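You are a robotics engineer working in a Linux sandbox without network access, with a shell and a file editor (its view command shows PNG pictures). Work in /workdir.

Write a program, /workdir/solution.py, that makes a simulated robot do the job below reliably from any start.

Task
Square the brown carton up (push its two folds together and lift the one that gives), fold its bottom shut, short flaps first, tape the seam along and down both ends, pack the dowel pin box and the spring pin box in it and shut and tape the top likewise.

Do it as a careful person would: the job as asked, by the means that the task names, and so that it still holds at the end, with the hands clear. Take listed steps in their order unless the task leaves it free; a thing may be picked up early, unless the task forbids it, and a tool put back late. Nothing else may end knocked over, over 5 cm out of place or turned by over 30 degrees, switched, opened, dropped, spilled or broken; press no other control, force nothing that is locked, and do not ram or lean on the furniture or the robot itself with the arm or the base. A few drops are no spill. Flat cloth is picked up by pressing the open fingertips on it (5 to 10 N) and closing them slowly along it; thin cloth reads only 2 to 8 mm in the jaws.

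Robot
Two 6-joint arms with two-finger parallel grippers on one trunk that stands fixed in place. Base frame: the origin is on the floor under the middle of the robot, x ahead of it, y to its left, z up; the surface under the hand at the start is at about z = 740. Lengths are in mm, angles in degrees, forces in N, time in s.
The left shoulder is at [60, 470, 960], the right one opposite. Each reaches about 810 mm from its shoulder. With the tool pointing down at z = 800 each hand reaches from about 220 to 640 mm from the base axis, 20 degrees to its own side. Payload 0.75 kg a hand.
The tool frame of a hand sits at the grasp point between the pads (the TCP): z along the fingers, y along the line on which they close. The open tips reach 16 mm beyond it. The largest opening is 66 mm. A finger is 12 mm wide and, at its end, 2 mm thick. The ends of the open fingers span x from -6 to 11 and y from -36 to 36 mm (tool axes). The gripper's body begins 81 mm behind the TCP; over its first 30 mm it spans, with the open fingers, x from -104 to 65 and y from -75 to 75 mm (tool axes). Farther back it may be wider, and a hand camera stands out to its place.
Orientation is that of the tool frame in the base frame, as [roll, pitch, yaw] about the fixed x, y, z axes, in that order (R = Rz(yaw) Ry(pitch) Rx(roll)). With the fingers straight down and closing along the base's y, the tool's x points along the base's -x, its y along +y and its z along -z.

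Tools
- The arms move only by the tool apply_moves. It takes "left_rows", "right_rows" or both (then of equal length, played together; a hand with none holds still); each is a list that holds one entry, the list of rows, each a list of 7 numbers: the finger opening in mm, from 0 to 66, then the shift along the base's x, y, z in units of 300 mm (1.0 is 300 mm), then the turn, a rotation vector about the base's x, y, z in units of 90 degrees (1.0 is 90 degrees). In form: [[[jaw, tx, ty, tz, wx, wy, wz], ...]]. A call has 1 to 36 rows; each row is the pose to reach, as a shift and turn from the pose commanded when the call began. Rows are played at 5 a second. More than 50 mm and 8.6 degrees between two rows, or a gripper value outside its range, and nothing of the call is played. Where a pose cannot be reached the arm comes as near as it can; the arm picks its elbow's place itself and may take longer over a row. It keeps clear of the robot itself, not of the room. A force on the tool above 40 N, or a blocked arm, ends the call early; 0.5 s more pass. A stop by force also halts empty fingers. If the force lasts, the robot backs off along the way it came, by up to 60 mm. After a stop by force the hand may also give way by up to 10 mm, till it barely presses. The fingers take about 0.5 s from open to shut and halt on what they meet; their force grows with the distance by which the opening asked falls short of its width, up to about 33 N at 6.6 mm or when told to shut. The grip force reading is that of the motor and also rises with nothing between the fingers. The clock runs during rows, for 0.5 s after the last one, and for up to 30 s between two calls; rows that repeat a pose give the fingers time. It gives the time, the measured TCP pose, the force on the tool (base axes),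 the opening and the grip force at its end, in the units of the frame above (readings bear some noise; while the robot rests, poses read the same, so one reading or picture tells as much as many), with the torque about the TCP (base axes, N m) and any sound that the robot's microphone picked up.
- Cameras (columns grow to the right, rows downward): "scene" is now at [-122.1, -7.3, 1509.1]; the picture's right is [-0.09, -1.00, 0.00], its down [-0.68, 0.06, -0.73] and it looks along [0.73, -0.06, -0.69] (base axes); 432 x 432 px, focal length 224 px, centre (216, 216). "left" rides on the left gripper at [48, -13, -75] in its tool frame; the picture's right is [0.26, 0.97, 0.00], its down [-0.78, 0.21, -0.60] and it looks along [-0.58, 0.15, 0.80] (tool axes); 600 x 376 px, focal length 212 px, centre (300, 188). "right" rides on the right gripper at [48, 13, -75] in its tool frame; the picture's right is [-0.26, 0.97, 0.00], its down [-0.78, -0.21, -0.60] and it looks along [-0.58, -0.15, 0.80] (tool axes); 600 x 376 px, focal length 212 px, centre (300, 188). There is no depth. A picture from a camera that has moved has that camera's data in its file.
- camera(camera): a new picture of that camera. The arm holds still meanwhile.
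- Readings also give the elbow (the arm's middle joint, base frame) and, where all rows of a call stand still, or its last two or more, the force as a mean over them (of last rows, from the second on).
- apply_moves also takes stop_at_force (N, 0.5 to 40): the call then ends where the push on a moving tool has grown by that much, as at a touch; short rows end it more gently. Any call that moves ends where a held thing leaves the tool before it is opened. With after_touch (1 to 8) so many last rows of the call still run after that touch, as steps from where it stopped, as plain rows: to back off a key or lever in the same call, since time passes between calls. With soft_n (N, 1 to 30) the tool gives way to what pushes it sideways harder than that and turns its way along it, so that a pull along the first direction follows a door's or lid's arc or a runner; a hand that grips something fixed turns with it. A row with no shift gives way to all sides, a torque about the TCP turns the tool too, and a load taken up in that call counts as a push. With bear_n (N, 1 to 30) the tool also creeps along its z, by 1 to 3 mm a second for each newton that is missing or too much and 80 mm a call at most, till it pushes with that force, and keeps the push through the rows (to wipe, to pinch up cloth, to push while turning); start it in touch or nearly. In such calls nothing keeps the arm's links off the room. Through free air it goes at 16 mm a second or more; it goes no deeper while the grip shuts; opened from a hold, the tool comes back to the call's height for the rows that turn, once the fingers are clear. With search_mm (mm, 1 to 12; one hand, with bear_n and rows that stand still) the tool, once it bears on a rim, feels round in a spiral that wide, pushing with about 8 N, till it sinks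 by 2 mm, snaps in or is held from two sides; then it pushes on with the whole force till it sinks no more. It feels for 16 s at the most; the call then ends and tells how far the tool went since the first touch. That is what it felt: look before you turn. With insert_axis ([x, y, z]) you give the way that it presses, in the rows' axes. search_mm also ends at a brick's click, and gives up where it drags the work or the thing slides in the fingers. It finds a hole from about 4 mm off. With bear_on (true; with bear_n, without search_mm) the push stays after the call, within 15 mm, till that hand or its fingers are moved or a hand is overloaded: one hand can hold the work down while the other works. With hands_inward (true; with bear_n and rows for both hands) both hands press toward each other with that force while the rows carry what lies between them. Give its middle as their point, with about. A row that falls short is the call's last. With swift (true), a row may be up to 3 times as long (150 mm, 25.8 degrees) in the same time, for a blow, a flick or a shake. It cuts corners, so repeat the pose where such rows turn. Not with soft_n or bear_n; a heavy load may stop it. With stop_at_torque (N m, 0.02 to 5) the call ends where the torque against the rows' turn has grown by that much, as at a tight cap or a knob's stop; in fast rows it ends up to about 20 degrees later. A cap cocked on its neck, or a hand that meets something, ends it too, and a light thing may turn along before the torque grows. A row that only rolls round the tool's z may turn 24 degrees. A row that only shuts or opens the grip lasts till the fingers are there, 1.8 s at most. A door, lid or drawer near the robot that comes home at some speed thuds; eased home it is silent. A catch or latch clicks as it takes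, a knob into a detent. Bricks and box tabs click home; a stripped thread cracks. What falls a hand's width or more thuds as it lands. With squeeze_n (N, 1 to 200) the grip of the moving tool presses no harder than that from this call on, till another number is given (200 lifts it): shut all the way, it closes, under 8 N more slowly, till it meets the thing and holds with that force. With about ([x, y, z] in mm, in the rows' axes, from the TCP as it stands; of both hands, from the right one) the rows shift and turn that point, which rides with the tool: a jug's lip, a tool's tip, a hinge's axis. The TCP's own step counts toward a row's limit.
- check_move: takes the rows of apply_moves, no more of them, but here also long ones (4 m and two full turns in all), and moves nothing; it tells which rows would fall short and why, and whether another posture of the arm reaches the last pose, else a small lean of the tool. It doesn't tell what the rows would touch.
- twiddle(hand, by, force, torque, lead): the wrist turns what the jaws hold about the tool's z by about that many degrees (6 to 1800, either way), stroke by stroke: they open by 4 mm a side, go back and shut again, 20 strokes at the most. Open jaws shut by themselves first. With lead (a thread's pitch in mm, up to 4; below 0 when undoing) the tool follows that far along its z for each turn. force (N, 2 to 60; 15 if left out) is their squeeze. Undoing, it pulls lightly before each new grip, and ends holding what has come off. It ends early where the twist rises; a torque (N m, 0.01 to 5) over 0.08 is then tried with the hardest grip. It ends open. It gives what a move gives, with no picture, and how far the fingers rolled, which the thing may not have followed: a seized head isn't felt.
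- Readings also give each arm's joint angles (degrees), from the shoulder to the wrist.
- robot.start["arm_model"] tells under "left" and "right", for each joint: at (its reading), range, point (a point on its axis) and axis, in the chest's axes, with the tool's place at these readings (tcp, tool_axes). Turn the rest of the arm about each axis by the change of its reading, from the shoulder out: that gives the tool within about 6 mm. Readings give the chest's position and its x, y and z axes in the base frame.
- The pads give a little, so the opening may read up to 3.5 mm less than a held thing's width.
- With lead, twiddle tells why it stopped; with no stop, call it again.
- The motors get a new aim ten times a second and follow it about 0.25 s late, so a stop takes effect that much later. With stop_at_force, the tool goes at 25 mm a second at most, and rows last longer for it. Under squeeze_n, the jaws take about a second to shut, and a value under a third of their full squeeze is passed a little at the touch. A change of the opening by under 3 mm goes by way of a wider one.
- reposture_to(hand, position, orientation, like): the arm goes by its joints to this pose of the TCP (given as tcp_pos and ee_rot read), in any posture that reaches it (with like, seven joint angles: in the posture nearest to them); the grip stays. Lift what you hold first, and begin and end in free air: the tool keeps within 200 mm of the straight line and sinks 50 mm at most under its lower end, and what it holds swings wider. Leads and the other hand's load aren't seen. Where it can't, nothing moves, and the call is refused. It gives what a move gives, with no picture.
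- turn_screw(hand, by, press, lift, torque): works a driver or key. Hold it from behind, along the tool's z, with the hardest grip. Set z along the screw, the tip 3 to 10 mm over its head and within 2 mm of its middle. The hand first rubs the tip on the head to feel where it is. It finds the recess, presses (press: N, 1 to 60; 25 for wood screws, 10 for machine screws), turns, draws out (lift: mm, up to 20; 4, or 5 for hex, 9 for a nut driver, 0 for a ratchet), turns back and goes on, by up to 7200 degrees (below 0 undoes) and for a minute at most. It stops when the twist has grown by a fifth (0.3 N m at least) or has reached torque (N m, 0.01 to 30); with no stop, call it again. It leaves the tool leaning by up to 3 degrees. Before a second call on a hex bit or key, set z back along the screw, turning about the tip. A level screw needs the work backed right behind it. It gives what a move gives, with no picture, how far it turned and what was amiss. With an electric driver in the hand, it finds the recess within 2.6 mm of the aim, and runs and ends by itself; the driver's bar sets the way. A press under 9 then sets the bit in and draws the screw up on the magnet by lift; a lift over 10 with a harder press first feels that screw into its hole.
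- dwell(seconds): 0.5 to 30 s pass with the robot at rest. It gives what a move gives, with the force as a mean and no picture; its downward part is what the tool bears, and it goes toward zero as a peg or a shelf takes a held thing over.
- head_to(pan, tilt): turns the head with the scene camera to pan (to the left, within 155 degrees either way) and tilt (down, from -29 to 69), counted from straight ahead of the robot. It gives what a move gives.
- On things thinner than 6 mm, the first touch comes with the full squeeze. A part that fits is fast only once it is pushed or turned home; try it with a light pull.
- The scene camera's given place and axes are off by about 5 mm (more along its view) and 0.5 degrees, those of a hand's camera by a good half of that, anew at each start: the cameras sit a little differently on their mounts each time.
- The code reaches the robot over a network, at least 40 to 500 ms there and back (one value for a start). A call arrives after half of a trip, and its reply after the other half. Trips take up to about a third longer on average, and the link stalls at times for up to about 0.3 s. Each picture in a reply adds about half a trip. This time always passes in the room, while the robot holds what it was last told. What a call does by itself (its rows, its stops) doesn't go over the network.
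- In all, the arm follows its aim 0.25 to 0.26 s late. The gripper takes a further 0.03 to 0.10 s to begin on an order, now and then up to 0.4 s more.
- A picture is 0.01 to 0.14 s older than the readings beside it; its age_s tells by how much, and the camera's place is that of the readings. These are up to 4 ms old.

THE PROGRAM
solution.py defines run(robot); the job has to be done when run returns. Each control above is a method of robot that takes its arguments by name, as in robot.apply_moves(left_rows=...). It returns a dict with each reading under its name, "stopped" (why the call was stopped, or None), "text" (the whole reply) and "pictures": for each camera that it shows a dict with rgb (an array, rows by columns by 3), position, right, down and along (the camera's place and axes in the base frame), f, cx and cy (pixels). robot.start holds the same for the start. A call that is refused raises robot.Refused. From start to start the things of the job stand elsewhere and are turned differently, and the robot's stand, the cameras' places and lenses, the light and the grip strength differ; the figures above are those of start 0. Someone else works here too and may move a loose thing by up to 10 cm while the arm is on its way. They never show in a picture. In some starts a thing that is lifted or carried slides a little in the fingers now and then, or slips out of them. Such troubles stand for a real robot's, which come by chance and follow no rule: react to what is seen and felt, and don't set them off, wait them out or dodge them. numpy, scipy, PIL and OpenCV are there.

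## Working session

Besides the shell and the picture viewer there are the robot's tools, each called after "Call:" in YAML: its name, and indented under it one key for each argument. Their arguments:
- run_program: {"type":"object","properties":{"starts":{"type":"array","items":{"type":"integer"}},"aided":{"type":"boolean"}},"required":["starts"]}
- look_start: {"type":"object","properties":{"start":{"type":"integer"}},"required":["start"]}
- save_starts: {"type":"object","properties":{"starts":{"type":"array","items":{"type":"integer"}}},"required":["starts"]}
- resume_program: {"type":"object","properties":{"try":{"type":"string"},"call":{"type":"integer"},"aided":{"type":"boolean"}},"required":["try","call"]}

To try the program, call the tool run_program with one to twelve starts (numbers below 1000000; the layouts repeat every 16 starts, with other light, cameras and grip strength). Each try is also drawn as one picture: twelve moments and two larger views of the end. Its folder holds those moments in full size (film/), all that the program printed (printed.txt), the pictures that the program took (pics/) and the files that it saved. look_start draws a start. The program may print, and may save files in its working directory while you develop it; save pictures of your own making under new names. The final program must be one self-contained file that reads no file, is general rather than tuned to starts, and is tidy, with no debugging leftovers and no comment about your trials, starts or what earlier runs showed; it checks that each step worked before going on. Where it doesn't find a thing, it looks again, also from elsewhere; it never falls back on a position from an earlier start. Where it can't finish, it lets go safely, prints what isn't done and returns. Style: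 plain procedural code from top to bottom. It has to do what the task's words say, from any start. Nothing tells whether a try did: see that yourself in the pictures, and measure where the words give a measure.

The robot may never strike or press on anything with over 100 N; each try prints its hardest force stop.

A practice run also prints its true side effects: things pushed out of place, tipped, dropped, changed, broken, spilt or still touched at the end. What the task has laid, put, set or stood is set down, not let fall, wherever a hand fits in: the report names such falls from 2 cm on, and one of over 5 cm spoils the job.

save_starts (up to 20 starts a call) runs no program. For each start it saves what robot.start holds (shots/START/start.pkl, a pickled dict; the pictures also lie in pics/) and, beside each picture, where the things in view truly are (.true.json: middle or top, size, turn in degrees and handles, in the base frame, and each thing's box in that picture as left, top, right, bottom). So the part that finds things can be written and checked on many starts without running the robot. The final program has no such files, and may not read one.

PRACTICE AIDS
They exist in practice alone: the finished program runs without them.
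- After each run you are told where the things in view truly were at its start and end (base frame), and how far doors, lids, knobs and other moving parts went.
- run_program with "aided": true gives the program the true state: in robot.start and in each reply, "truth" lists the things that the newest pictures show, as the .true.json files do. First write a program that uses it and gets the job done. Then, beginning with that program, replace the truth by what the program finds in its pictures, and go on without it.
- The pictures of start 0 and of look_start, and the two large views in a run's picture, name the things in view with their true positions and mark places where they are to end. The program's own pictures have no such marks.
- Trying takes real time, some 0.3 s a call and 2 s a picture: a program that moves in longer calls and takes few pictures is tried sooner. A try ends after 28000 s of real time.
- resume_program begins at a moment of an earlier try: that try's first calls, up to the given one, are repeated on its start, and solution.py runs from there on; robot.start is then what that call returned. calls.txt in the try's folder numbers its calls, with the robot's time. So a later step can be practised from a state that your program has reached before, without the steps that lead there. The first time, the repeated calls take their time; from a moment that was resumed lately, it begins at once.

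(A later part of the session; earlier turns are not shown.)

```bash
cd /workdir && cat exp/see.py
```

```text
# ---------------------------------------------------------------- pictures

PLATE = np.array([[[173, -700, 835], [0, 1400, 0], [-500, 0, 0]]], float)
TABLE_SPOTS = np.array([[x, y, TABLE] for x in range(290, 660, 20) for y in range(-420, 300, 20)], float)


def view_of(picture, camera="scene"):
    """A picture with its camera's geometry, and with its colours measured against those of the grey table."""
    eye, axes = vec(*picture["position"]), np.array([picture[k] for k in ("right", "down", "along")], float).T
    centre = vec(picture["cx"], picture["cy"]) - 0.5
    if camera == "scene":
        centre += state["picture shift"]
    else:
        (p, R), (p_read, R_read) = felt(camera), pose_of(camera)
        eye, axes = p + R @ R_read.T @ (eye - p_read), R @ R_read.T @ axes
    lens = np.array([[picture["f"], 0, centre[0]], [0, picture["f"], centre[1]], [0, 0, 1]])
    view = {"eye": eye, "matrix": lens @ np.linalg.inv(axes), "f": picture["f"], "rgb": picture["rgb"].astype(np.float32)}
    smooth = cv2.GaussianBlur(view["rgb"], (0, 0), 0.5) + 6
    spots = project(view, TABLE_SPOTS[in_picture(view, TABLE_SPOTS)])
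    colours = np.log(np.r_[np.column_stack([sample(smooth[..., k], spots) for k in range(3)]), [smooth.mean((0, 1))]] + 1e-3)
    tints = np.hypot(*np.diff(colours).T)
    greys = colours[tints <= max(0.25, tints.min())]
    view["tint"] = smooth / np.exp(np.median(greys - greys[:, 1:2], 0) + np.median(greys[:, 1])).astype(np.float32)
    view["red"], view["yellow"] = -np.diff(np.log(view["tint"])).transpose(2, 0, 1)
    view["light"] = np.log(view["rgb"].mean(2) + 10)
    return view


def look(camera="scene"):
    return view_of(call("camera", camera=camera)["pictures"][camera], camera)


def project(view, points):
    seen = (points - view["eye"]) @ view["matrix"].T
    return seen[..., :2] / np.maximum(seen[..., 2:], 1)


def in_picture(view, points):
    pixels = project(view, points)
    ahead = (points - view["eye"]) @ view["matrix"][2] > 1
    return ahead & (pixels > 0).all(-1) & (pixels < view["rgb"].shape[1::-1]).all(-1)


def rays_of(view, pixels):
    return np.concatenate([pixels, np.ones_like(pixels[..., :1])], -1) @ np.linalg.inv(view["matrix"]).T


def at_height(view, pixels, height):
    rays = rays_of(view, pixels)
    return view["eye"] + rays * (view["eye"][2] - height) / np.maximum(-rays[..., 2:], 1e-3)


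def all_pixels(view):
    return np.indices(view["rgb"].shape[:2])[::-1].transpose(1, 2, 0).astype(float)


def sample(image, pixels):
    return map_coordinates(image, [pixels[..., 1], pixels[..., 0]], order=1)


def mesh(pixels, margin, spacing):
    """A slanting grid of places in a picture that covers these ones."""
    slant = rz(14)[:2, :2]
    low, high = (pixels @ slant).min(0) - margin, (pixels @ slant).max(0) + margin
    return np.stack(np.meshgrid(*[np.arange(a, b, spacing) for a, b in zip(low, high)]), -1) @ slant.T


def cover(view, pixels, points, softness=1):
    """How much of each place in the picture lies within the convex outline of these points."""
    hull = cv2.convexHull(project(view, points).astype(np.float32))[:, 0]
    edges = np.roll(hull, -1, 0) - hull
    normals = edges[:, ::-1] * [1, -1] / (np.hypot(*edges.T)[:, None] + 1e-6)
    return np.clip(0.5 - (pixels @ normals.T - (hull * normals).sum(1)).max(-1) / softness, 0, 1)


def placed(pose, points):
    return pose[0] + points @ pose[1].T


def evidence(strength, least, most, blur=0.15):
    """From -1 to 1, whether a colour is there; at its borders the level is half its strength."""
    level = np.clip(cv2.dilate(strength, np.ones((5, 5))) / 2, least, most)
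    return np.clip((strength - level) / blur, -1, 1)


def blobs(view, mask, height, low, high):
    """The middles of a mask's patches that lie between two corners of the table, the largest first."""
    places = at_height(view, all_pixels(view), height)
    mask = mask & (places[..., :2] > low).all(-1) & (places[..., :2] < high).all(-1)
    count, labels = cv2.connectedComponents(mask.astype(np.uint8))
    sizes = np.bincount(labels[mask], minlength=count)
    return [places[labels == k].mean(0) for k in np.argsort(-sizes)[:4] if sizes[k] > 8]


def climb(worth, start, spread, rounds=14, crowd=32):
    """The parameters of the highest worth near a start, found by a shrinking crowd of guesses."""
    random = np.random.default_rng(0)
    mean, spread = np.array(start, float), np.array(spread, float)
    shape, weights = np.eye(len(mean)), np.log(crowd // 4 + 1) - np.log(np.arange(1, crowd // 4 + 1))
    weights /= weights.sum()
    for _ in range(rounds):
        moves = random.standard_normal((crowd // 2, len(mean))) @ np.linalg.cholesky(shape).T
        moves = np.r_[moves, -moves]
        best = moves[np.argsort([-worth(mean + spread * m) for m in moves])[:len(weights)]]
        mean = mean + spread * (weights @ best)
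        shape = 0.55 * shape + 0.45 * (best.T * weights) @ best
    return mean


def scan(worth, guess, index, values):
    return max((np.r_[guess[:index], value, guess[index + 1:]] for value in values), key=worth)


# ---------------------------------------------------------------- finding the carton

def carton_facets(guess, lying, sealed):
    """Walls and flaps, each as a corner and two edges.

    A guess holds x, y, course, the angle between the walls, and how far the flaps of the end that is up (or toward
    the robot) are folded in: the left, near, right and far one, as they stand at a course of 90 degrees."""
    a, wall = heading(guess[2]), max(guess[3], 2)
    c = np.cross(Z, a) if lying else Z
    centre = vec(*guess[:2], TABLE + 3.5 + 70 * sin(wall) if lying else HEIGHTS[1 if sealed else -1])
    slant = heading(wall)
    facets = []
    for fold, (middle, along, half, high) in zip(guess[4:], ((100 * X, slant, 70, SHORT_HINGE), (70 * slant, -X, 100, HALF_HIGH),
                                                             (-100 * X, -slant, 70, SHORT_HINGE), (-70 * slant, X, 100, HALF_HIGH))):
        out = vec(along[1], -along[0], 0)
        corner, edge = middle + 3 * out - (half + 3) * along, (2 * half + 6) * along
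        facets += [(corner - high * Z, edge, 2 * high * Z),
                   (corner + high * Z + 2 * along, edge - 4 * along, FLAP * (cos(fold) * Z - sin(fold) * out)),
                   (corner - high * Z, edge, -FLAP * (out if sealed else Z))]
    return np.array(facets) @ np.array([a, np.cross(c, a), c]) + [centre, 0 * X, 0 * X]


def facet_seen(view, rays, facets):
    """For each ray (a column), the number from 1 of the nearest facet that it meets, or 0."""
    spans = (facets - [view["eye"], 0 * X, 0 * X]).transpose(0, 2, 1) + 1e-6 * np.eye(3)
    near, s, t = (np.linalg.inv(spans).transpose(1, 0, 2).reshape(-1, 3).astype(np.float32) @ rays).reshape(3, len(facets), -1)
    near *= (np.minimum(s, t) >= 0) & (np.maximum(s, t) <= near)
    return np.concatenate([np.full_like(near[:1], 1e-9), near]).argmax(0)


def tan_of(view):
    """The evidence of brown card, which pales in glare; the stronger colours of tape roll and box count for neither side."""
    warm = view["red"] + view["yellow"]
    glare = np.clip((view["rgb"][..., 1] - 195) / 55, 0, 1)
    tan = evidence(np.maximum(warm, np.minimum(warm * (1 + 2.5 * glare), 0.5)), 0.17, 0.36)
    return tan * np.clip((1.45 - warm) / 0.3, 0, 1) * (view["red"] < 0.7)


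def carton_measure(view, shape, guess, margin, spacing, shading, edging):
    """A measure of how well a shape's outline, its edges and the shading of its faces match the picture near a guess."""
    facets = shape(guess)
    pixels = mesh(project(view, np.r_[facets[:, 0], facets.sum(1), facets[:, :2].sum(1), facets[:, ::2].sum(1)]), margin, spacing)
    rays = rays_of(view, pixels).reshape(-1, 3).T.astype(np.float32)
    tan, light = sample(tan_of(view), pixels), sample(view["light"], pixels)
    slope = cv2.GaussianBlur(cv2.dilate(np.hypot(*np.gradient(view["light"])), np.ones((3, 3), np.uint8)), (0, 0), 1)
    contrasts = [np.abs(np.diff(light, axis=k)) / np.delete(sample(slope, pixels) + 0.06, 0, k) - 0.15 * spacing for k in (0, 1)]
    weight = np.maximum(tan, 0).ravel()
    shade = weight * (light.ravel() - np.average(light.ravel(), weights=weight + 1e-6))

    def measure(trial):
        seen = facet_seen(view, rays, np.r_[shape(trial), PLATE]) % 13
        grid = seen.reshape(tan.shape)
        faces = (np.bincount(seen, shade) ** 2 / (np.bincount(seen, weight) + 5))[1:].sum()
        edges = edging and sum(c[np.diff(grid, axis=k) != 0].sum() for k, c in enumerate(contrasts))
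        return (tan[grid > 0].sum() + shading * faces) * spacing ** 2 + edging * edges

    return measure


def misfit(view, facets):
    """The share of a shape's outline in which the picture disagrees: no card inside it, or card next to it."""
    inside = facet_seen(view, rays_of(view, all_pixels(view)).reshape(-1, 3).T.astype(np.float32), np.r_[facets, PLATE]) % 13 > 0
    inside = inside.reshape(view["light"].shape).astype(np.uint8)
    core, near, wide = cv2.erode(inside, np.ones((3, 3))), cv2.dilate(inside, np.ones((5, 5))), cv2.dilate(inside, np.ones((19, 19)))
    tan = tan_of(view)
    return ((tan[core > 0] < -0.5).sum() + (tan[wide > near] > 0.3).sum()) / (inside.sum() + 1)


def fit_carton(view, lying, sealed, folds, walls, courses):
    """The guess that fits the picture best, with flaps, walls and course likely near these angles; its worth and misfit."""
    def shape(trial):
        return carton_facets(trial, lying, sealed)

    def worth_near(guess, *how):
        measure = carton_measure(view, shape, guess, *how)
        return lambda trial: (measure(trial) - 25 * np.log1p(((trial[4:] - folds) / 14) ** 2).sum()
                              - (len(walls) == 1) * ((trial[3] - walls[0]) / 2) ** 2)

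    card = cv2.morphologyEx((tan_of(view) > 0.2).astype(np.uint8), cv2.MORPH_OPEN, np.ones((5, 5)))
    middles = blobs(view, card > 0, TABLE + 50, (120, -450), (720, 480))
    if not middles:
        return None, -np.inf, 1
    free = np.r_[1, 1, 1, max(walls) > 2, [not lying] * 4]
    starts = [np.r_[middles[0][:2], course, wall, folds] for course in courses for wall in walls]
    rough = worth_near(starts[0], 24, 3, 3, 0)
    guess = max((climb(rough, start, free * (20, 20, 12, 4 * len(walls), 1, 1, 1, 1), 7, 20) for start in starts), key=rough)
    guess = climb(worth_near(guess, 10, 1.8, 3, 0), guess, free * (8, 8, 4, 4, 12, 12, 12, 12), 12)
    fine = worth_near(guess, 7, 1, 1, 2)
    rivals = [guess]
    for step in () if lying else range(-24, 25, 6):
        rival = guess + step * np.r_[unit(guess[:2] - view["eye"][:2]), np.zeros(6)]
        for index in (7, 5, 4, 6):
            rival = scan(fine, rival, index, np.arange(-75, 125, 7) if step == 0 else rival[index] + np.arange(-42, 43, 7))
        rivals.append(rival)
    rivals = sorted(rivals, key=fine)[-2:]
    guess = max((climb(fine, rival, free * (3, 2, 1.2, 1.5, 5, 5, 5, 5), 12) for rival in rivals), key=fine)
    guess[2:4] = wrap(guess[2] - 65, 180) + 65, max(guess[3], 2)
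    return guess, worth_near(guess, 12, 1, 1, 2)(guess), misfit(view, shape(guess))


# ---------------------------------------------------------------- finding the fingers

OPEN_FINGERS = [np.array([[x * (4.5 + 0.22 * d), side * (33 + y * (2 + 0.44 * d)), 16 - d]
                          for x, y, d in product((-1, 1), (0, 1), (0, 62))]) for side in (1, -1)]
FINGERTIPS = np.array([[0, 34, 16], [0, -34, 16]], float)


def find_fingertips(view, empty, pose):
    """Where in the picture the open fingertips hide the flat carton, and how well they match (1 at best)."""
    across = frame(pose[0] - view["eye"], Y)[:, :2]
    scale = view["f"] / np.linalg.norm(pose[0] - view["eye"])
    grid = mesh(project(view, pose[0][None]), 110 * scale, 0.8).reshape(-1, 2)
    (red, tint), (red_before, tint_before) = ([sample(c, grid) for c in (v["rgb"][..., 0], v["rgb"][..., 0] - v["rgb"][..., 2])]
                                              for v in (view, empty))
    kept = np.minimum(red / (red_before + 1), tint / np.maximum(tint_before, 10) + 0.3)
    card = sample(tan_of(empty), grid) > 0.3

    def moved(guess):
        return pose[0] + across @ guess[:2], matrix(np.radians(guess[2:])) @ pose[1]

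    def outline(guess):
        return np.maximum(*[cover(view, pixels, placed(moved(guess), shape)) for shape in OPEN_FINGERS])

    guess = np.zeros(5)
    for radius, spread in ((55, 14), (40, 5), (34, 2)):
        tips = project(view, placed(moved(guess), FINGERTIPS))
        near = card & (np.linalg.norm(grid[:, None] - tips, axis=2).min(1) < radius * scale)
        if near.sum() < 50:
            return tips, 0
        pixels, hidden = grid[near], np.clip((0.55 * np.percentile(kept[near], 75) + 0.07 - kept[near]) / 0.3, -1, 1)
        guess = climb(lambda g: outline(g) @ hidden - ((g[2:] / 4) ** 2).sum(), guess, (spread, spread, 2, 2, 2), 10)
    return project(view, placed(moved(guess), FINGERTIPS)), 2 * outline(guess) @ (hidden > 0) / (outline(guess) + (hidden > 0)).sum()


# ---------------------------------------------------------------- finding the tape gun and the boxes

def cuboid(low, high):
    return np.array(list(product(*zip(low, high))), float)


def drum(x, y, radius, low, high):
    return np.array([[x + radius * cos(a), y + radius * sin(a), z] for a in range(0, 360, 20) for z in (low, high)])


HANDLE, HUB, ROLL = cuboid((-58, -10, -13), (73, 10, 13)), drum(131, 30, 38, 24, 26), drum(131, 30, 54, -24, 24)
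ROLLER = vec(236, -26, 0)
SIDE_PLATE = np.array([[x, y, -28] for x, y in ((62, -14), (60, 42), (163, 42), (248, -24), (240, -35))], float)
TAPE_RUN, ROLLER_END = np.array([[*end, z] for end in ((179, 54), (226, -31)) for z in (-24, 24)], float), drum(236, -26, 11, 24, 25)
BOX, LABEL = cuboid((-55, -22.5, -34), (55, 22.5, 0)), cuboid((-47, -16, 0), (47, 16, 0))


def colour_of(view, name):
    """The evidence of a paint; none either way where the picture is burnt out."""
    r, g, b = view["tint"].transpose(2, 0, 1) / np.clip(view["tint"].max(2), 0.4, 1)
    strength, *levels = {"red": (view["red"] - 0.7 * view["yellow"], 0.2, 0.5), "orange": (view["red"] + view["yellow"] - 0.5, 0.2, 0.5),
                         "blue": (b - r, 0.14, 0.35, 0.1), "yellow": (g - b - 0.85 * np.maximum(r - g, 0), 0.1, 0.15, 0.07)}[name]
    return evidence(strength, *levels) * (view["rgb"].min(2) < 235)


def solids_measure(view, layers, pose, reach, hide=None):
    """How much evidence (in square mm) painted solids cover at a pose near this one, and the most that they could."""
    scale = view["f"] / np.linalg.norm(pose[0] - view["eye"])
    spacing = max(0.9, scale * reach / 7)
    corners = project(view, placed(pose, np.concatenate([np.concatenate(solids) for _, solids in layers])))
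    pixels = mesh(np.clip(corners, 0, view["rgb"].shape[1::-1]), reach * scale, spacing).reshape(-1, 2)
    values = np.array([sample(image, pixels) for image, _ in layers]) * (spacing / scale) ** 2

    def measure(trial):
        covered = np.array([np.max([cover(view, pixels, placed(trial, s), spacing) for s in solids], 0) for _, solids in layers])
        total = (values * (hide(covered, (view["eye"] - trial[0]) @ trial[1]) if hide else covered)).sum(0)
        return total.sum(), np.abs(total).sum()

    return measure


def fit_on_table(view, layers, starts, least, share=0.58):
    """The best of these poses once it is fitted to the picture; None if less than least square mm or too small a share agree."""
    def moved(pose, change):
        return pose[0] + change[:3], rz(change[3]) @ pose[1]

    def improved(pose, reach, spread, rounds):
        measure = solids_measure(view, layers, pose, reach)
        pose = moved(pose, climb(lambda c: measure(moved(pose, c))[0] - c ** 2 @ (0.2, 0.2, 5, 0.2), np.zeros(4), spread, rounds, 20))
        return (*measure(pose), pose)

    if not starts:
        return None
    rough = max((improved(pose, 45, (14, 14, 0, 12), 6) for pose in starts), key=lambda fit: 2 * fit[0] - fit[1])
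    agreed, most, pose = improved(rough[2], 18, (4, 4, 3 * (view["eye"][2] < TABLE + 400), 3), 11)
    FIT[:] = agreed, most #d
    return pose if agreed > max(least, share * most) else None


def find_gun(view, near=None):
    """The pose of the gun's handle on the table, searched near a pose or everywhere."""
    red = colour_of(view, "red")
    layers = [(red, [HANDLE, HUB]), (0.3 * np.maximum(colour_of(view, "orange"), 0), [ROLL])]
    found = near and fit_on_table(view, layers, [near], 2500)
    patches = [] if found else blobs(view, red > 0.3, TABLE + 45, (200, -450), (750, 620))
    starts = [(vec(*handle[:2], TABLE + 29), rz(bearing(hub - handle) - 13)) for handle, hub in product(patches, patches)
              if 60 < np.linalg.norm(hub - handle) < 190]
    return found or fit_on_table(view, layers, starts, 2500)


def find_fallen_gun(views, near=None):
    """The pose of a gun that rests on the table any way up, as one or more pictures show it."""
    def pose(guess):
        R = rz(guess[2]) @ ry(guess[3]) @ rx(guess[4])
        return vec(*guess[:2], TABLE - (np.r_[HANDLE, ROLL, SIDE_PLATE, ROLLER_END] @ R[2]).min()), R

    def hide(covered, eye):
        handle, roll, hub, plate = covered * [[1], [1], [eye[2] > 25], [eye[2] < -28]]
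        return np.array([handle * (1 - roll), roll * (1 - np.maximum(hub, plate)), hub, plate])

    def improved(guess, reach, spread, rounds):
        measures = [solids_measure(view, layers, pose(guess), reach, hide) for view, layers in zip(views, paints)]
        guess = climb(lambda g: sum(m(pose(g))[0] for m in measures) - 40 * abs(wrap(g[4], 90)), guess, spread, rounds, 20)
        return (*np.sum([m(pose(guess)) for m in measures], 0), guess)

    paints = []
    for view in views:
        red, orange = colour_of(view, "red"), colour_of(view, "orange")
        paints.append([(2 * red, [HANDLE]), (orange, [ROLL]), (red, [HUB]), (-0.3 * orange, [SIDE_PLATE])])
    if near:
        axes = [(near[0], course_of(near))]
    else:
        handles, rolls = (blobs(views[0], mask, TABLE + 45, (150, -450), (750, 620)) for mask in (red > 0.3, (orange > 0.3) & (red < 0)))
        axes = [(handle, bearing(roll - handle)) for handle, roll in product(handles, rolls) if 80 < np.linalg.norm(roll - handle) < 200]
    fits = [improved(vec(*p[:2], course, 0, rolled), 60, (15, 15, 12, 8, 2), 8) for p, course in axes for rolled in (0, 90, 180, 270)]
    fits = [improved(fit[2], 20, (5, 5, 3, 4, 4), 10) for fit in sorted(fits, key=lambda fit: -fit[0])[:2]]
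    agreed, most, guess = max(fits, key=lambda fit: fit[0], default=(0, 1, None))
    FIT[:] = agreed, most #d
    return pose(guess) if agreed > max(5000, 0.0 * most) else None


def find_box(view, colour, near=None, shown=1):
    """The pose of a box's top, searched near a pose or everywhere in the part of the picture that is shown."""
    paint = colour_of(view, colour) * shown
    layers = [(paint, [BOX]), (-1.5 * paint, [LABEL])]
    found = near and fit_on_table(view, layers, [near], 900, 0.42)
    patches = [] if found else blobs(view, cv2.dilate(paint, np.ones((3, 3))) > 0.3, BOX_TOP - 10, (200, -450), (780, 520))
    return found or fit_on_table(view, layers, [(vec(*p[:2], BOX_TOP), rz(yaw)) for p in patches for yaw in range(0, 180, 45)], 1200)


def find_packed_box(view, carton, near):
    """The pose of a pale label that shows through the carton's opening."""
    opening = cover(view, all_pixels(view), placed(carton, cuboid((-98, -66, HALF_HIGH), (98, 66, HALF_HIGH))))
    pale = cv2.GaussianBlur(np.log(view["tint"][..., 2]), (0, 0), 0.7)
    floor = sample(pale, project(view, placed(carton, np.array([[x, -62, -50] for x in range(-80, 81, 10)]))))
    return fit_on_table(view, [(evidence(pale - np.percentile(floor, 30), 0.25, 0.45) * opening, [LABEL])], [near], 700)


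def find_held_gun(view, hold):
    """Where the roller is and how the gun is turned, in the left tool's axes; None if it is not near the expected hold."""
    p, R = felt("left")

    def held(change):
        G = matrix(np.radians(change[:3])) @ hold[1]
        return change[3:] + G @ (hold[1].T @ hold[0]), G

    def pose(change):
        roller, G = held(change)
        return p + R @ (roller - G @ ROLLER), R @ G

    red, darker = colour_of(view, "red"), cv2.blur(view["light"], (13, 13)) - view["light"]
    orange = np.maximum(colour_of(view, "orange"), -np.clip(1 + 6 * darker, 0, 1))
    layers = [(red, [HUB]), (np.maximum(red, 0), [HANDLE]), (orange, [ROLL, TAPE_RUN]), (np.clip(5 * darker - 1, -1, 3), [ROLLER_END])]
    change = np.zeros(6)
    for reach, spread, rounds in ((70, (5, 8, 5, 2, 2, 2), 8), (20, (2, 2, 2, 2, 2, 2), 14)):
        measure = solids_measure(view, layers, pose(change), reach)
        change = climb(lambda c: measure(pose(c))[0] - 40 * ((c / (5, 10, 5, 3, 3, 3)) ** 2).sum(), change, spread, rounds, 24)
    agreed, most = measure(pose(change))
    FIT[:] = agreed, most #d
    return held(change) if agreed > 0.55 * most else None


def tape_contrast(view, middles, across):
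    """How much deeper in colour, and how much brighter, places along a strip are than the card on both sides."""
    def across_strip(image):
        shifts = np.array([-50, -42, -8, 0, 8, 42, 50])[:, None, None] * across
        values = sample(image, project(view, middles + shifts))
        return values[2:5].mean(0) - np.minimum(values[:2].mean(0), values[5:].mean(0))

    return across_strip(view["red"] + view["yellow"]), across_strip(view["light"])


def outline_of(view, points):
    return cover(view, all_pixels(view), points)
```

```bash
cd /workdir && cat exp/flow.py; cat exp/dev2.py
```

```text
# ---------------------------------------------------------------- keeping track of things

OUTLOOKS = {"pan": 5, "tilt": 52}, {"pan": -12, "tilt": 57}, {"pan": 22, "tilt": 46}
COLOURS = {"dowel pin box": "blue", "spring pin box": "yellow"}
UNFOLDED, AJAR, SHUT = np.zeros(4), vec(90, 48, 90, 48), np.full(4, 90.0)
GUN_ASIDE = vec(455, 159, TABLE + 29), np.eye(3)

known = {"up": 0, "bottom shut": False, "folds": UNFOLDED, "walls": (2,), "courses": (70, 110), "slots": {}, "doubts": []}
places = {}


def search(find):
    """What find makes of the scene camera's picture, or else of those with the head turned elsewhere."""
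    found = find(look())
    for outlook in OUTLOOKS[1:]:
        if found is None:
            call("head_to", **outlook)
            found = find(look())
            call("head_to", **OUTLOOKS[0])
    return found


def layout(case):
    """Whether the carton lies, and whether the end that is down or far is shut."""
    return case["up"] == 0, case["up"] > 0 or (case["up"] == 0 and case["bottom shut"])


def fit_as(view, **changes):
    case = {**known, **changes}
    return fit_carton(view, *layout(case), case["folds"], case["walls"], case["courses"])


def see_carton(**changes):
    """Find the carton, expecting it as it was but for these changes; its pose."""
    def find(view):
        known.setdefault("view", view)
        for courses in (known["courses"], (0, 45, 90, 135)):
            guess, _, wrong = fit_as(view, courses=courses)
            print('   fit',I(guess) if guess is not None else None,f'{wrong:.2f}',vs_truth(guess)) #d
            if wrong < 0.22:
                return guess
        return None

    known.update(changes)
    known.pop("view", None)
    guess = search(find)
    if guess is None:
        raise Trouble("the carton was not found")
    facets = carton_facets(guess, *layout(known))
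    known.update(pose=stance(*guess[:3], known["up"]), courses=(guess[2],), wall=guess[3], seen_folds=guess[4:],
                 corners=np.concatenate([facets[:, 0], facets.sum(1), facets[:, :2].sum(1), facets[:, ::2].sum(1)]))
    return known["pose"]


def check_unmoved():
    """Trouble if card shows next to the carton where the last look at it showed none."""
    before, outline = known["view"], outline_of(known["view"], known["corners"])
    bare = cv2.erode((tan_of(before) < -0.3).astype(np.uint8), np.ones((3, 3))) * cv2.dilate(outline, np.ones((61, 61)))
    news = cv2.erode((tan_of(look()) > 0.5) * bare, np.ones((2, 2))).sum()
    if news>10: print('   news',news) #d
    if news > 110:
        raise Trouble("the carton has been moved")


def closer_look(hand, find, expected, period):
    """A thing's pose as the hand's camera sees it from just above; Trouble if it has been moved."""
    seen = find(look(hand), expected) or raised(expected, -3)
    print('   closer',I(seen[0]-expected[0]),round(wrap(course_of(seen)-course_of(expected),period)),I(FIT)) #d
    if (apart(seen, expected, period) > (30, 20)).any():
        raise Trouble("what the hand came for has been moved")
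    return vec(*seen[0][:2], np.clip(seen[0][2], expected[0][2] - 7, expected[0][2] + 3)), seen[1]


def obstacles():
    corners = (known["corners"] - known["pose"][0]) @ known["pose"][1]
    return [(known["pose"], corners.min(0), corners.max(0)), ((0 * Z, np.eye(3)), (-400, -700, 0), (178, 700, 838)),
            ((0 * Z, np.eye(3)), (0, -900, 0), (900, 900, TABLE))]


def within_grasp(gun):
    grip = handle_pose(within_roll(gun, lambda g: [handle_pose(g, 20)]), 20)
    return abs(course_of(gun)) < 40 and room("left", [grip, raised(grip, 130)]) > 0 and clearance(grip, HAND_SHAPE, obstacles()) > 5


def right_fallen_gun():
    """Find the gun however it lies, look at it from above too, and lay it down where it belongs."""
    gun = search(lambda view: find_fallen_gun([view]))
    if gun is None:
        raise Trouble("the tape gun was not found")
    scene, along = look(), heading(course_of(gun))
    above = [reachable("left", fingertips(placed(gun, 90 * X) * [1, 1, 0] + 1000 * Z, -Z, side * along)) for side in (1, -1)]
    jaws(66, wait=0)
    come_over({"left": max(above, key=lambda pose: room("left", [pose]))})
    print('   fallen',I(gun[0]),I(100*gun[1][2]),I(FIT),gtruth()) #d
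    gun = find_fallen_gun([scene, look("left")], gun) or gun
    print('   fallen',I(gun[0]),I(100*gun[1][2]),I(FIT),round(course_of(gun))) #d
    park("left")
    relay_gun(gun, gun_rest(), obstacles())


def see_gun():
    """Find the gun on the table. It belongs where it was first seen, or where someone else has put it since."""
    last = places.get("gun")
    gun = search(lambda view: find_gun(view, last))
    if "gun's home" in places and not last and not (gun and within_grasp(gun)):
        right_fallen_gun()
        gun = search(find_gun)
    if gun is None:
        raise Trouble("the tape gun was not found")
    if "gun's home" not in places or (last and apart(gun, last)[0] > 25):
        places["gun's home"] = gun
    places["gun"] = gun
    print('   gun',I(gun[0]),round(course_of(gun)),gun_vs_truth(gun)) #d
    return gun


def see_held_gun(expected):
    hold = search(lambda view: find_held_gun(view, expected))
    if hold is None:
        raise Trouble("the tape gun does not hang right in the hand")
    print('   hold',I(hold[0]),I(np.degrees(rotvec(hold[1]@GUN_HOLD[1].T))),'true',hang_true(),I(FIT)) #d
    return hold


def box_finder(name):
    """A search for a box that leaves the carton and the roll of tape out of account."""
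    def find(view, near):
        carton, middle = known["pose"], known["corners"].mean(0)
        others = [middle + 1.08 * (known["corners"] - middle), placed(places["gun"], ROLL)]
        box = find_box(view, COLOURS[name], near, 1 - np.maximum(*[outline_of(view, points) for points in others]))
        beside = box and (np.abs((box[0] - carton[0]) @ rz(course_of(carton)))[:2] > (115, 85)).any()
        return box if beside else None

    return find


def see_box(name):
    """Find a box on the table, with the hands' cameras if the carton hides it; None if no camera shows it."""
    find, last = box_finder(name), places.get(name)
    box = find(look(), last)
    for hand in HANDS[::-1] if last and last[0][1] < 0 else HANDS:
        if box is None:
            jaws(**{hand: 66}, wait=0)
            come_over({hand: fingertips(vec(480, 150 * SIDE[hand], 1000), X * sin(15) - Z * cos(15), Y)})
            box = find(look(hand), last)
            park(hand)
    box = box or search(lambda view: find(view, last))
    if box:
        places[name] = vec(*box[0][:2], BOX_TOP), box[1]
    print('   box',name[:3],box and I(box[0]),box_vs_truth(name,box)) #d
    return box and places[name]


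def seam_taped():
    """Whether tape shows along the seam and down both ends."""
    pose = known["pose"]
    t = pose[1][:, 0]
    left, top = np.cross(Z, t), pose[0] + TOP * Z
    stations = np.arange(-90, 91, 15)
    deeper, brighter = tape_contrast(known["view"], top + stations[:, None] * t, left)
    bare = deeper < 0.12
    gaps = bare[stations > 10].any() or (bare & (brighter < 0.03)).sum() > 3
    near = tape_contrast(known["view"], top - 104 * t - np.arange(20, 45, 6)[:, None] * Z, left)[0].mean()
    outlook = fingertips(top + 138 * t + 24 * left, -0.8 * t - 0.25 * left - 0.55 * Z, Z - 0.7 * t)
    jaws(66, wait=0)
    come_over({"left": outlook})
    move(outlook)
    far = tape_contrast(look("left"), top + 104 * t - np.arange(12, 25, 4)[:, None] * Z, left)[0].mean()
    park("left")
    print('   tape',I(100*deeper),I(100*brighter[:7]),'gaps',int(gaps),f'near {near:.2f} far {far:.2f}') #d
    return not gaps and near > 0.1 and far > 0.25


# ---------------------------------------------------------------- the steps of the job

def let_go():
    """Stop pushing, open the fingers on whatever they hold, and take the hands away."""
    for hand in HANDS:
        arms[hand].update(push=0 * Z, trim=0 * Z, load=NO_LOAD)
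        opening = reading(hand, "opening")
        jaws(**{hand: min(opening + 12, 66) if opening > arms[hand]["jaw"] + 1 else arms[hand]["jaw"]}, may_stop=True, squeeze_n=200)
        p, R = felt(hand)
        if p[2] < 1000:
            move(**{hand: reachable(hand, (p + 20 * Z - 25 * R[:, 2], R), arms[hand]["q"][4] < 0)}, step=10, may_stop=True)
    park()


def gun_rest():
    """Where the gun lies between its uses: at home, unless the carton needs that place."""
    return places["gun's home"] if places["gun's home"][0][1] > 150 else GUN_ASIDE


def use_gun(gun, then, work=None):
    """Take the gun, do some work with it, and lay it down again whatever happens."""
    try:
        take_gun(gun)
        if work:
            work()
    finally:
        if arms["left"]["load"] is not NO_LOAD:
            places.pop("gun", None)
            if holds("left", 22, 6):
                move(hover("left", goal_of("left"), height=1080), step=15, may_stop=True)
                put_gun(then)
    see_gun()


def bring(place, within, aim=None):
    """Slew the standing carton to a place unless it is there within so many mm and degrees."""
    aim = aim or place
    for firmness in (1, 1.35, 1.7):
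        if (apart(known["pose"], place) < within).all():
            return
        slew(known["pose"], aim, firmness)
        see_carton(courses=(course_of(known["pose"]), course_of(aim)))
        aim = aim[0], rz(np.clip(course_of(place) - course_of(known["pose"]), -8, 8)) @ place[1]


def work_place(up):
    return stance(333, -35, 91, up)


def lay_flat_ready():
    """Slide the flat carton to where both hands have room beside its folds."""
    y = min(gun_rest()[0][1] - 180, 50) - 170
    box_sides = [placed(places[name], BOX_OUTLINE)[:, 0].min() for name in COLOURS if name in places and abs(places[name][0][1] - y) < 220]
    spot = flat_pose(max(300, min([475] + box_sides) - 130), y, 90)
    for _ in range(3):
        tube = known["pose"]
        flat = flat_pose(*(tube[0] - 70 * (1 - cos(known["wall"])) * tube[1][:, 0])[:2], course_of(tube))
        if (apart(flat, spot) < (22, 8)).all():
            break
        slide_flat(flat, spot)
        see_carton(courses=(course_of(tube), 90))
    if (apart(flat, spot) > (45, 15)).any():
        raise Trouble("the flat carton did not slide to its place")


def note_boxes():
    view = look()
    for name in COLOURS:
        box = box_finder(name)(view, places.get(name))
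        if box:
            places[name] = box
        print('   box',name[:3],box and I(box[0]),box_vs_truth(name,box)) #d


def get_ready(attempt):
    see_gun()
    note_boxes()
    lay_flat_ready()
    calibrate(known["pose"])
    for name in ("gun", "gun's home"):
        del places[name]
    see_carton()
    see_gun()
    note_boxes()


def clear_gun_away(attempt):
    if gun_rest() is GUN_ASIDE:
        use_gun(see_gun(), GUN_ASIDE)


def square_carton(attempt):
    known["walls"] = (4, 35, 85) if attempt else (2,)
    if known["wall"] < 50:
        lay_flat_ready()
    if known["wall"] < 78:
        tube, wall = known["pose"], known["wall"]
        known["walls"] = 4, 35, 85
        square_up(tube, wall, (3.5, 4.3, 2.8)[attempt % 3])
        see_carton()
    if known["wall"] < 78:
        raise Trouble("the carton did not stay square")
    known["walls"] = (90,)


def turn_over(motion, end, folds):
    """Give the carton a quarter turn, and see whether it looks more as it should now or as it did before."""
    up, proof = int(round(end[1][2, 2])), 0.97
    after = {"up": up, "folds": folds, "courses": (course_of(end),)}
    try:
        motion(known["pose"], end)
    except Trouble as trouble:
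        print(f"While turning the carton over: {trouble}")
        let_go()
        proof = 1.035
    view = look()
    print('   turned',round(fit_as(view, **after)[1]/fit_as(view)[1],2)) #d
    if fit_as(view, **after)[1] < proof * fit_as(view)[1]:
        raise Trouble("the carton did not turn over")
    see_carton(**after)


def stand_on_top(attempt):
    turn_over(stand_up, stance(340, -45, 88, -1), UNFOLDED)


def lay_on_side(attempt):
    bring(stance(345, -45, 88, -1), (25, 10))
    turn_over(lay_down, stance(365, -45, 90, 0), UNFOLDED)


def stand_on_bottom(attempt):
    turn_over(stand_up, stance(326, -30, 87, 1), UNFOLDED)


def bend_flaps(motion, flaps, folds, least, most, attempt):
    """Do a motion on two of the flaps, and see that they stay within these angles; a second time it has to do."""
    bring(work_place(known["up"]), (42, 11))
    motion(known["pose"])
    expected = known["folds"].copy()
    expected[flaps] = folds
    see_carton(folds=expected)
    seen = known["seen_folds"][flaps]
    if not attempt and ((seen < least) | (seen > most)).any():
        raise Trouble("a flap did not stay where it was bent")


def shut_short_flaps(attempt):
    bend_flaps(fold_short_flaps, [0, 2], 90, 55, 180, attempt)


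def shut_long_flaps(attempt):
    bend_flaps(lambda pose: fold_long_flaps(pose, known["up"] > 0), [1, 3], 48, 22, 180, attempt)


def open_short_flaps(attempt):
    bend_flaps(spread_short_flaps, [0, 2], -20, -90, 10, attempt)


def open_long_flaps(attempt):
    bend_flaps(spread_long_flaps, [1, 3], (-65, -20), -120, (-50, 0), attempt)


def tape(attempt):
    if not attempt:
        known["strips"] = 0
    if "gun" not in places:
        see_gun()
    place = taping_place(known["up"])
    bring(place, (32, 6), (place[0] + (known["up"] > 0) * vec(6, -6, 0), place[1]))
    gun = see_gun()
    hold_flaps(known["pose"])
    use_gun(gun, gun_rest(), lambda: tape_seam(known["pose"]))
    see_carton(folds=SHUT)
    if known["seen_folds"][1::2].min() < 70:
        known["folds"] = AJAR
        raise Trouble("the tape does not hold the flaps")
    known["bottom shut"] = True
    known["strips"] += 1
    if (state["strip torn"] and known["strips"] == 1) or not seam_taped():
        if known["strips"] < 3:
            raise Trouble("the tape is not all there")
        known["doubts"].append("a seam is held by tape, but tape was not seen all along it")


def choose_box():
    """The box that is best fetched next, and the plan for it."""
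    boxes = {name: see_box(name) or places.get(name) for name in COLOURS if name not in known["slots"]}
    if not any(boxes.values()):
        raise Trouble("a box was not found")
    fixed = gun_blocks(places["gun"]) + open_carton_blocks(known["pose"])
    plans = {name: plan_fetch(box, fixed + [box_block(b) for b in boxes.values() if b and b is not box]) for name, box in boxes.items() if box}
    name = max(plans, key=lambda n: plans[n][0])
    if len(plans[name]) == 1:
        raise Trouble(f"the {name} is out of reach")
    print('   plan',name[:3],plans[name][1],I(plans[name][2][:2]),round(plans[name][4])) #d
    return name, *plans[name][1:4]


def pack_box(attempt):
    bring(work_place(1), (42, 11))
    name, hand, spot, back = choose_box()
    for _ in range(3):
        if np.linalg.norm((spot - places[name][0])[:2]) > 1:
            rake(hand, places[name][0], spot)
            places[name] = spot, places[name][1]
            check_unmoved()
            name, hand, spot, back = choose_box()
    slot = -sum(known["slots"].values()) or SIDE[hand]
    grip = take_box(hand, places.pop(name), back, box_finder(name))
    try:
        check_unmoved()
        stow_box(hand, grip, known["pose"], slot, 28 if known["slots"] else 24)
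    except Trouble:
        if holds(hand, 45, 5) and arms[hand]["load"] is not NO_LOAD:
            put_box_back(hand, grip)
        raise
    pose = see_carton()
    inside = find_packed_box(known["view"], pose, (vec(*pose[0][:2], BOX_TOP + 10) + 26 * slot * pose[1][:, 0], rz(course_of(pose) + 90)))
    print('   in',inside and I((inside[0]-pose[0])@pose[1]),boxes_in()) #d
    if inside is None and see_box(name):
        raise Trouble(f"the {name} is not in the carton")
    known["slots"][name] = slot


def put_gun_home(attempt):
    gun, home = see_gun(), places["gun's home"]
    if (apart(gun, home) > (30, 26)).any():
        if gun_rest() is GUN_ASIDE:
            bring(stance(345, -95, 88, 1), (30, 12))
        use_gun(gun, home)


STEPS = (("getting ready", get_ready), ("clearing the work place", clear_gun_away), ("squaring the carton up", square_carton),
         ("standing it bottom up", stand_on_top), ("folding the bottom's short flaps", shut_short_flaps),
         ("folding the bottom's long flaps", shut_long_flaps), ("taping the bottom", tape), ("laying the carton down", lay_on_side),
         ("standing it upright", stand_on_bottom), ("spreading the short flaps", open_short_flaps),
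         ("spreading the long flaps", open_long_flaps), ("packing the first box", pack_box), ("packing the second box", pack_box),
         ("folding the top's short flaps", shut_short_flaps), ("folding the top's long flaps", shut_long_flaps),
         ("taping the top", tape), ("putting the tape gun back", put_gun_home))


def persist(name, step, tries=5):
    """Do a step; after trouble, let go, look again and do it anew. False if it could not be done."""
    for attempt in range(tries):
        try:
            if attempt or "view" not in known:
                let_go()
                see_carton()
            step(attempt)
            return True
        except (Trouble, state["robot"].Refused) as trouble:
            print(f"Trouble while {name}: {trouble}")
            where() #d
    return False


def run(robot):
    state.update(robot=robot, reading=robot.start)
    for hand in HANDS:
        adopt(hand)
        arms[hand]["jaw"] = 66
    begin(robot) #d
    call("head_to", **OUTLOOKS[0])
    for k, (name, step) in enumerate(STEPS):
        if not stage(k,name): continue #d
        if not persist(name, step):
            print("Not done: " + ", ".join(name for name, _ in STEPS[k:]))
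            with suppress(Trouble, robot.Refused):
                let_go()
            return
    print("Not sure: " + "; ".join(known["doubts"]) if known["doubts"] else "The carton is packed, shut and taped.")

def gtruth():
    g=S.truth.get('red tape gun'); return g and f" C{I(g['centre'])} H{I(g['handles'][0])} y{g['yaw']:.0f} t{g['tilt']}" or ''
def stage(k,name):
    if V.get('stage',0)>k or k>STOP: return False
    V['stage']=k; mark(); print(f'== {k} {name} @{S.call}'); return True
def safe(f):
    def g(*a,**k):
        try: return f(*a,**k)
        except Exception as e: return ''
    return g
def where():
    import traceback; print('    at',' '.join(f'{f.name}:{f.lineno}' for f in traceback.extract_tb(__import__('sys').exc_info()[2])[1:-1]),'call',S.call)
@safe
def vs_truth(g):
    p,R,th=cart(); a=R[:,0]; fl=' '.join(''.join(w[0] for w in n.split()[:2])+f"={t['now']:.0f}" for n,t in sorted(S.truth.items()) if 'flap' in n and abs(t['now'])>1.5 and (t['pivot'][2]>p[2]+20))
    return f'| e{I([*(g[:2]-p[:2]),wrap(g[2]-bearing(a),180)])} z{p[2]:.0f} th{th:.0f} {fl}'
@safe
def gun_vs_truth(g):
    t=true_gun(); return 'e'+I([*(g[0]-t[0])[:2],wrap(course_of(g)-course_of(t))])
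@safe
def box_vs_truth(n,b):
    t=true_box(n.split()[0]); return 'e'+I([*(b[0]-t[0])[:2],wrap(course_of(b)-course_of(t),180)]) if b else 'true'+I(t[0])
@safe
def boxes_in():
    c=true_stance(); return [I((true_box(n)[0]-c[0])@c[1][:,:2])+str(S.truth[n+' pin box']['centre'][2]) for n in('dowel','spring')]
hang_true=safe(hang_true); gs=safe(gs); dbg_carry=safe(dbg_carry)
_look=look
def look(camera='scene'):
    S.tag=getattr(S,'tag',None) or __import__('sys')._getframe(1).f_code.co_name
    if S.tag=='search': S.tag=__import__('sys')._getframe(2).f_code.co_name
    v=_look(camera); S.rec[-1]['stage']=V.get('stage')
    if S.truth and S.rec[-1]['tag'] not in('check_unmoved','calibrate'): call('dwell',seconds=.5); S.rec[-1]['truth']=S.truth
    return v
def mark(): S.hist[S.call]=copy.deepcopy((arms,V,{k:v for k,v in state.items() if k not in('robot','reading')},{k:v for k,v in known.items() if k!='view'},places))
def begin(robot):
    upd(robot.start)
    if RESUME:
        S.call=RESUME[1]; S.hist=pickle.load(open(f'/workdir/{RESUME[0]}/state.pkl','rb')); saved=copy.deepcopy(S.hist[S.call])
        for h in HANDS: arms[h].update(saved[0][h]); arms[h]['load']=arms[h]['load'] if arms[h]['load'][0] else NO_LOAD
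        V.update(saved[1]); state.update(saved[2]); known.update(saved[3]); places.update(saved[4])
_run=run
def run(robot):
    S.hist={}; S.reads={}; S.call=0; S.rec=[]; S.truth={}
    if 'left_tcp_pos' not in robot.start: robot.start=robot.dwell(seconds=.5)
    try: _run(robot)
    except Exception:
        import traceback; print('EXC',' | '.join(f'{f.name}:{f.line[:60]}' for f in traceback.extract_tb(__import__('sys').exc_info()[2])[-3:]),traceback.format_exc().splitlines()[-1])
    finally:
        mark(); pickle.dump(S.rec,open('rec.pkl','wb')); pickle.dump(S.hist,open('state.pkl','wb')); pickle.dump(S.reads,open('reads.pkl','wb'))
```

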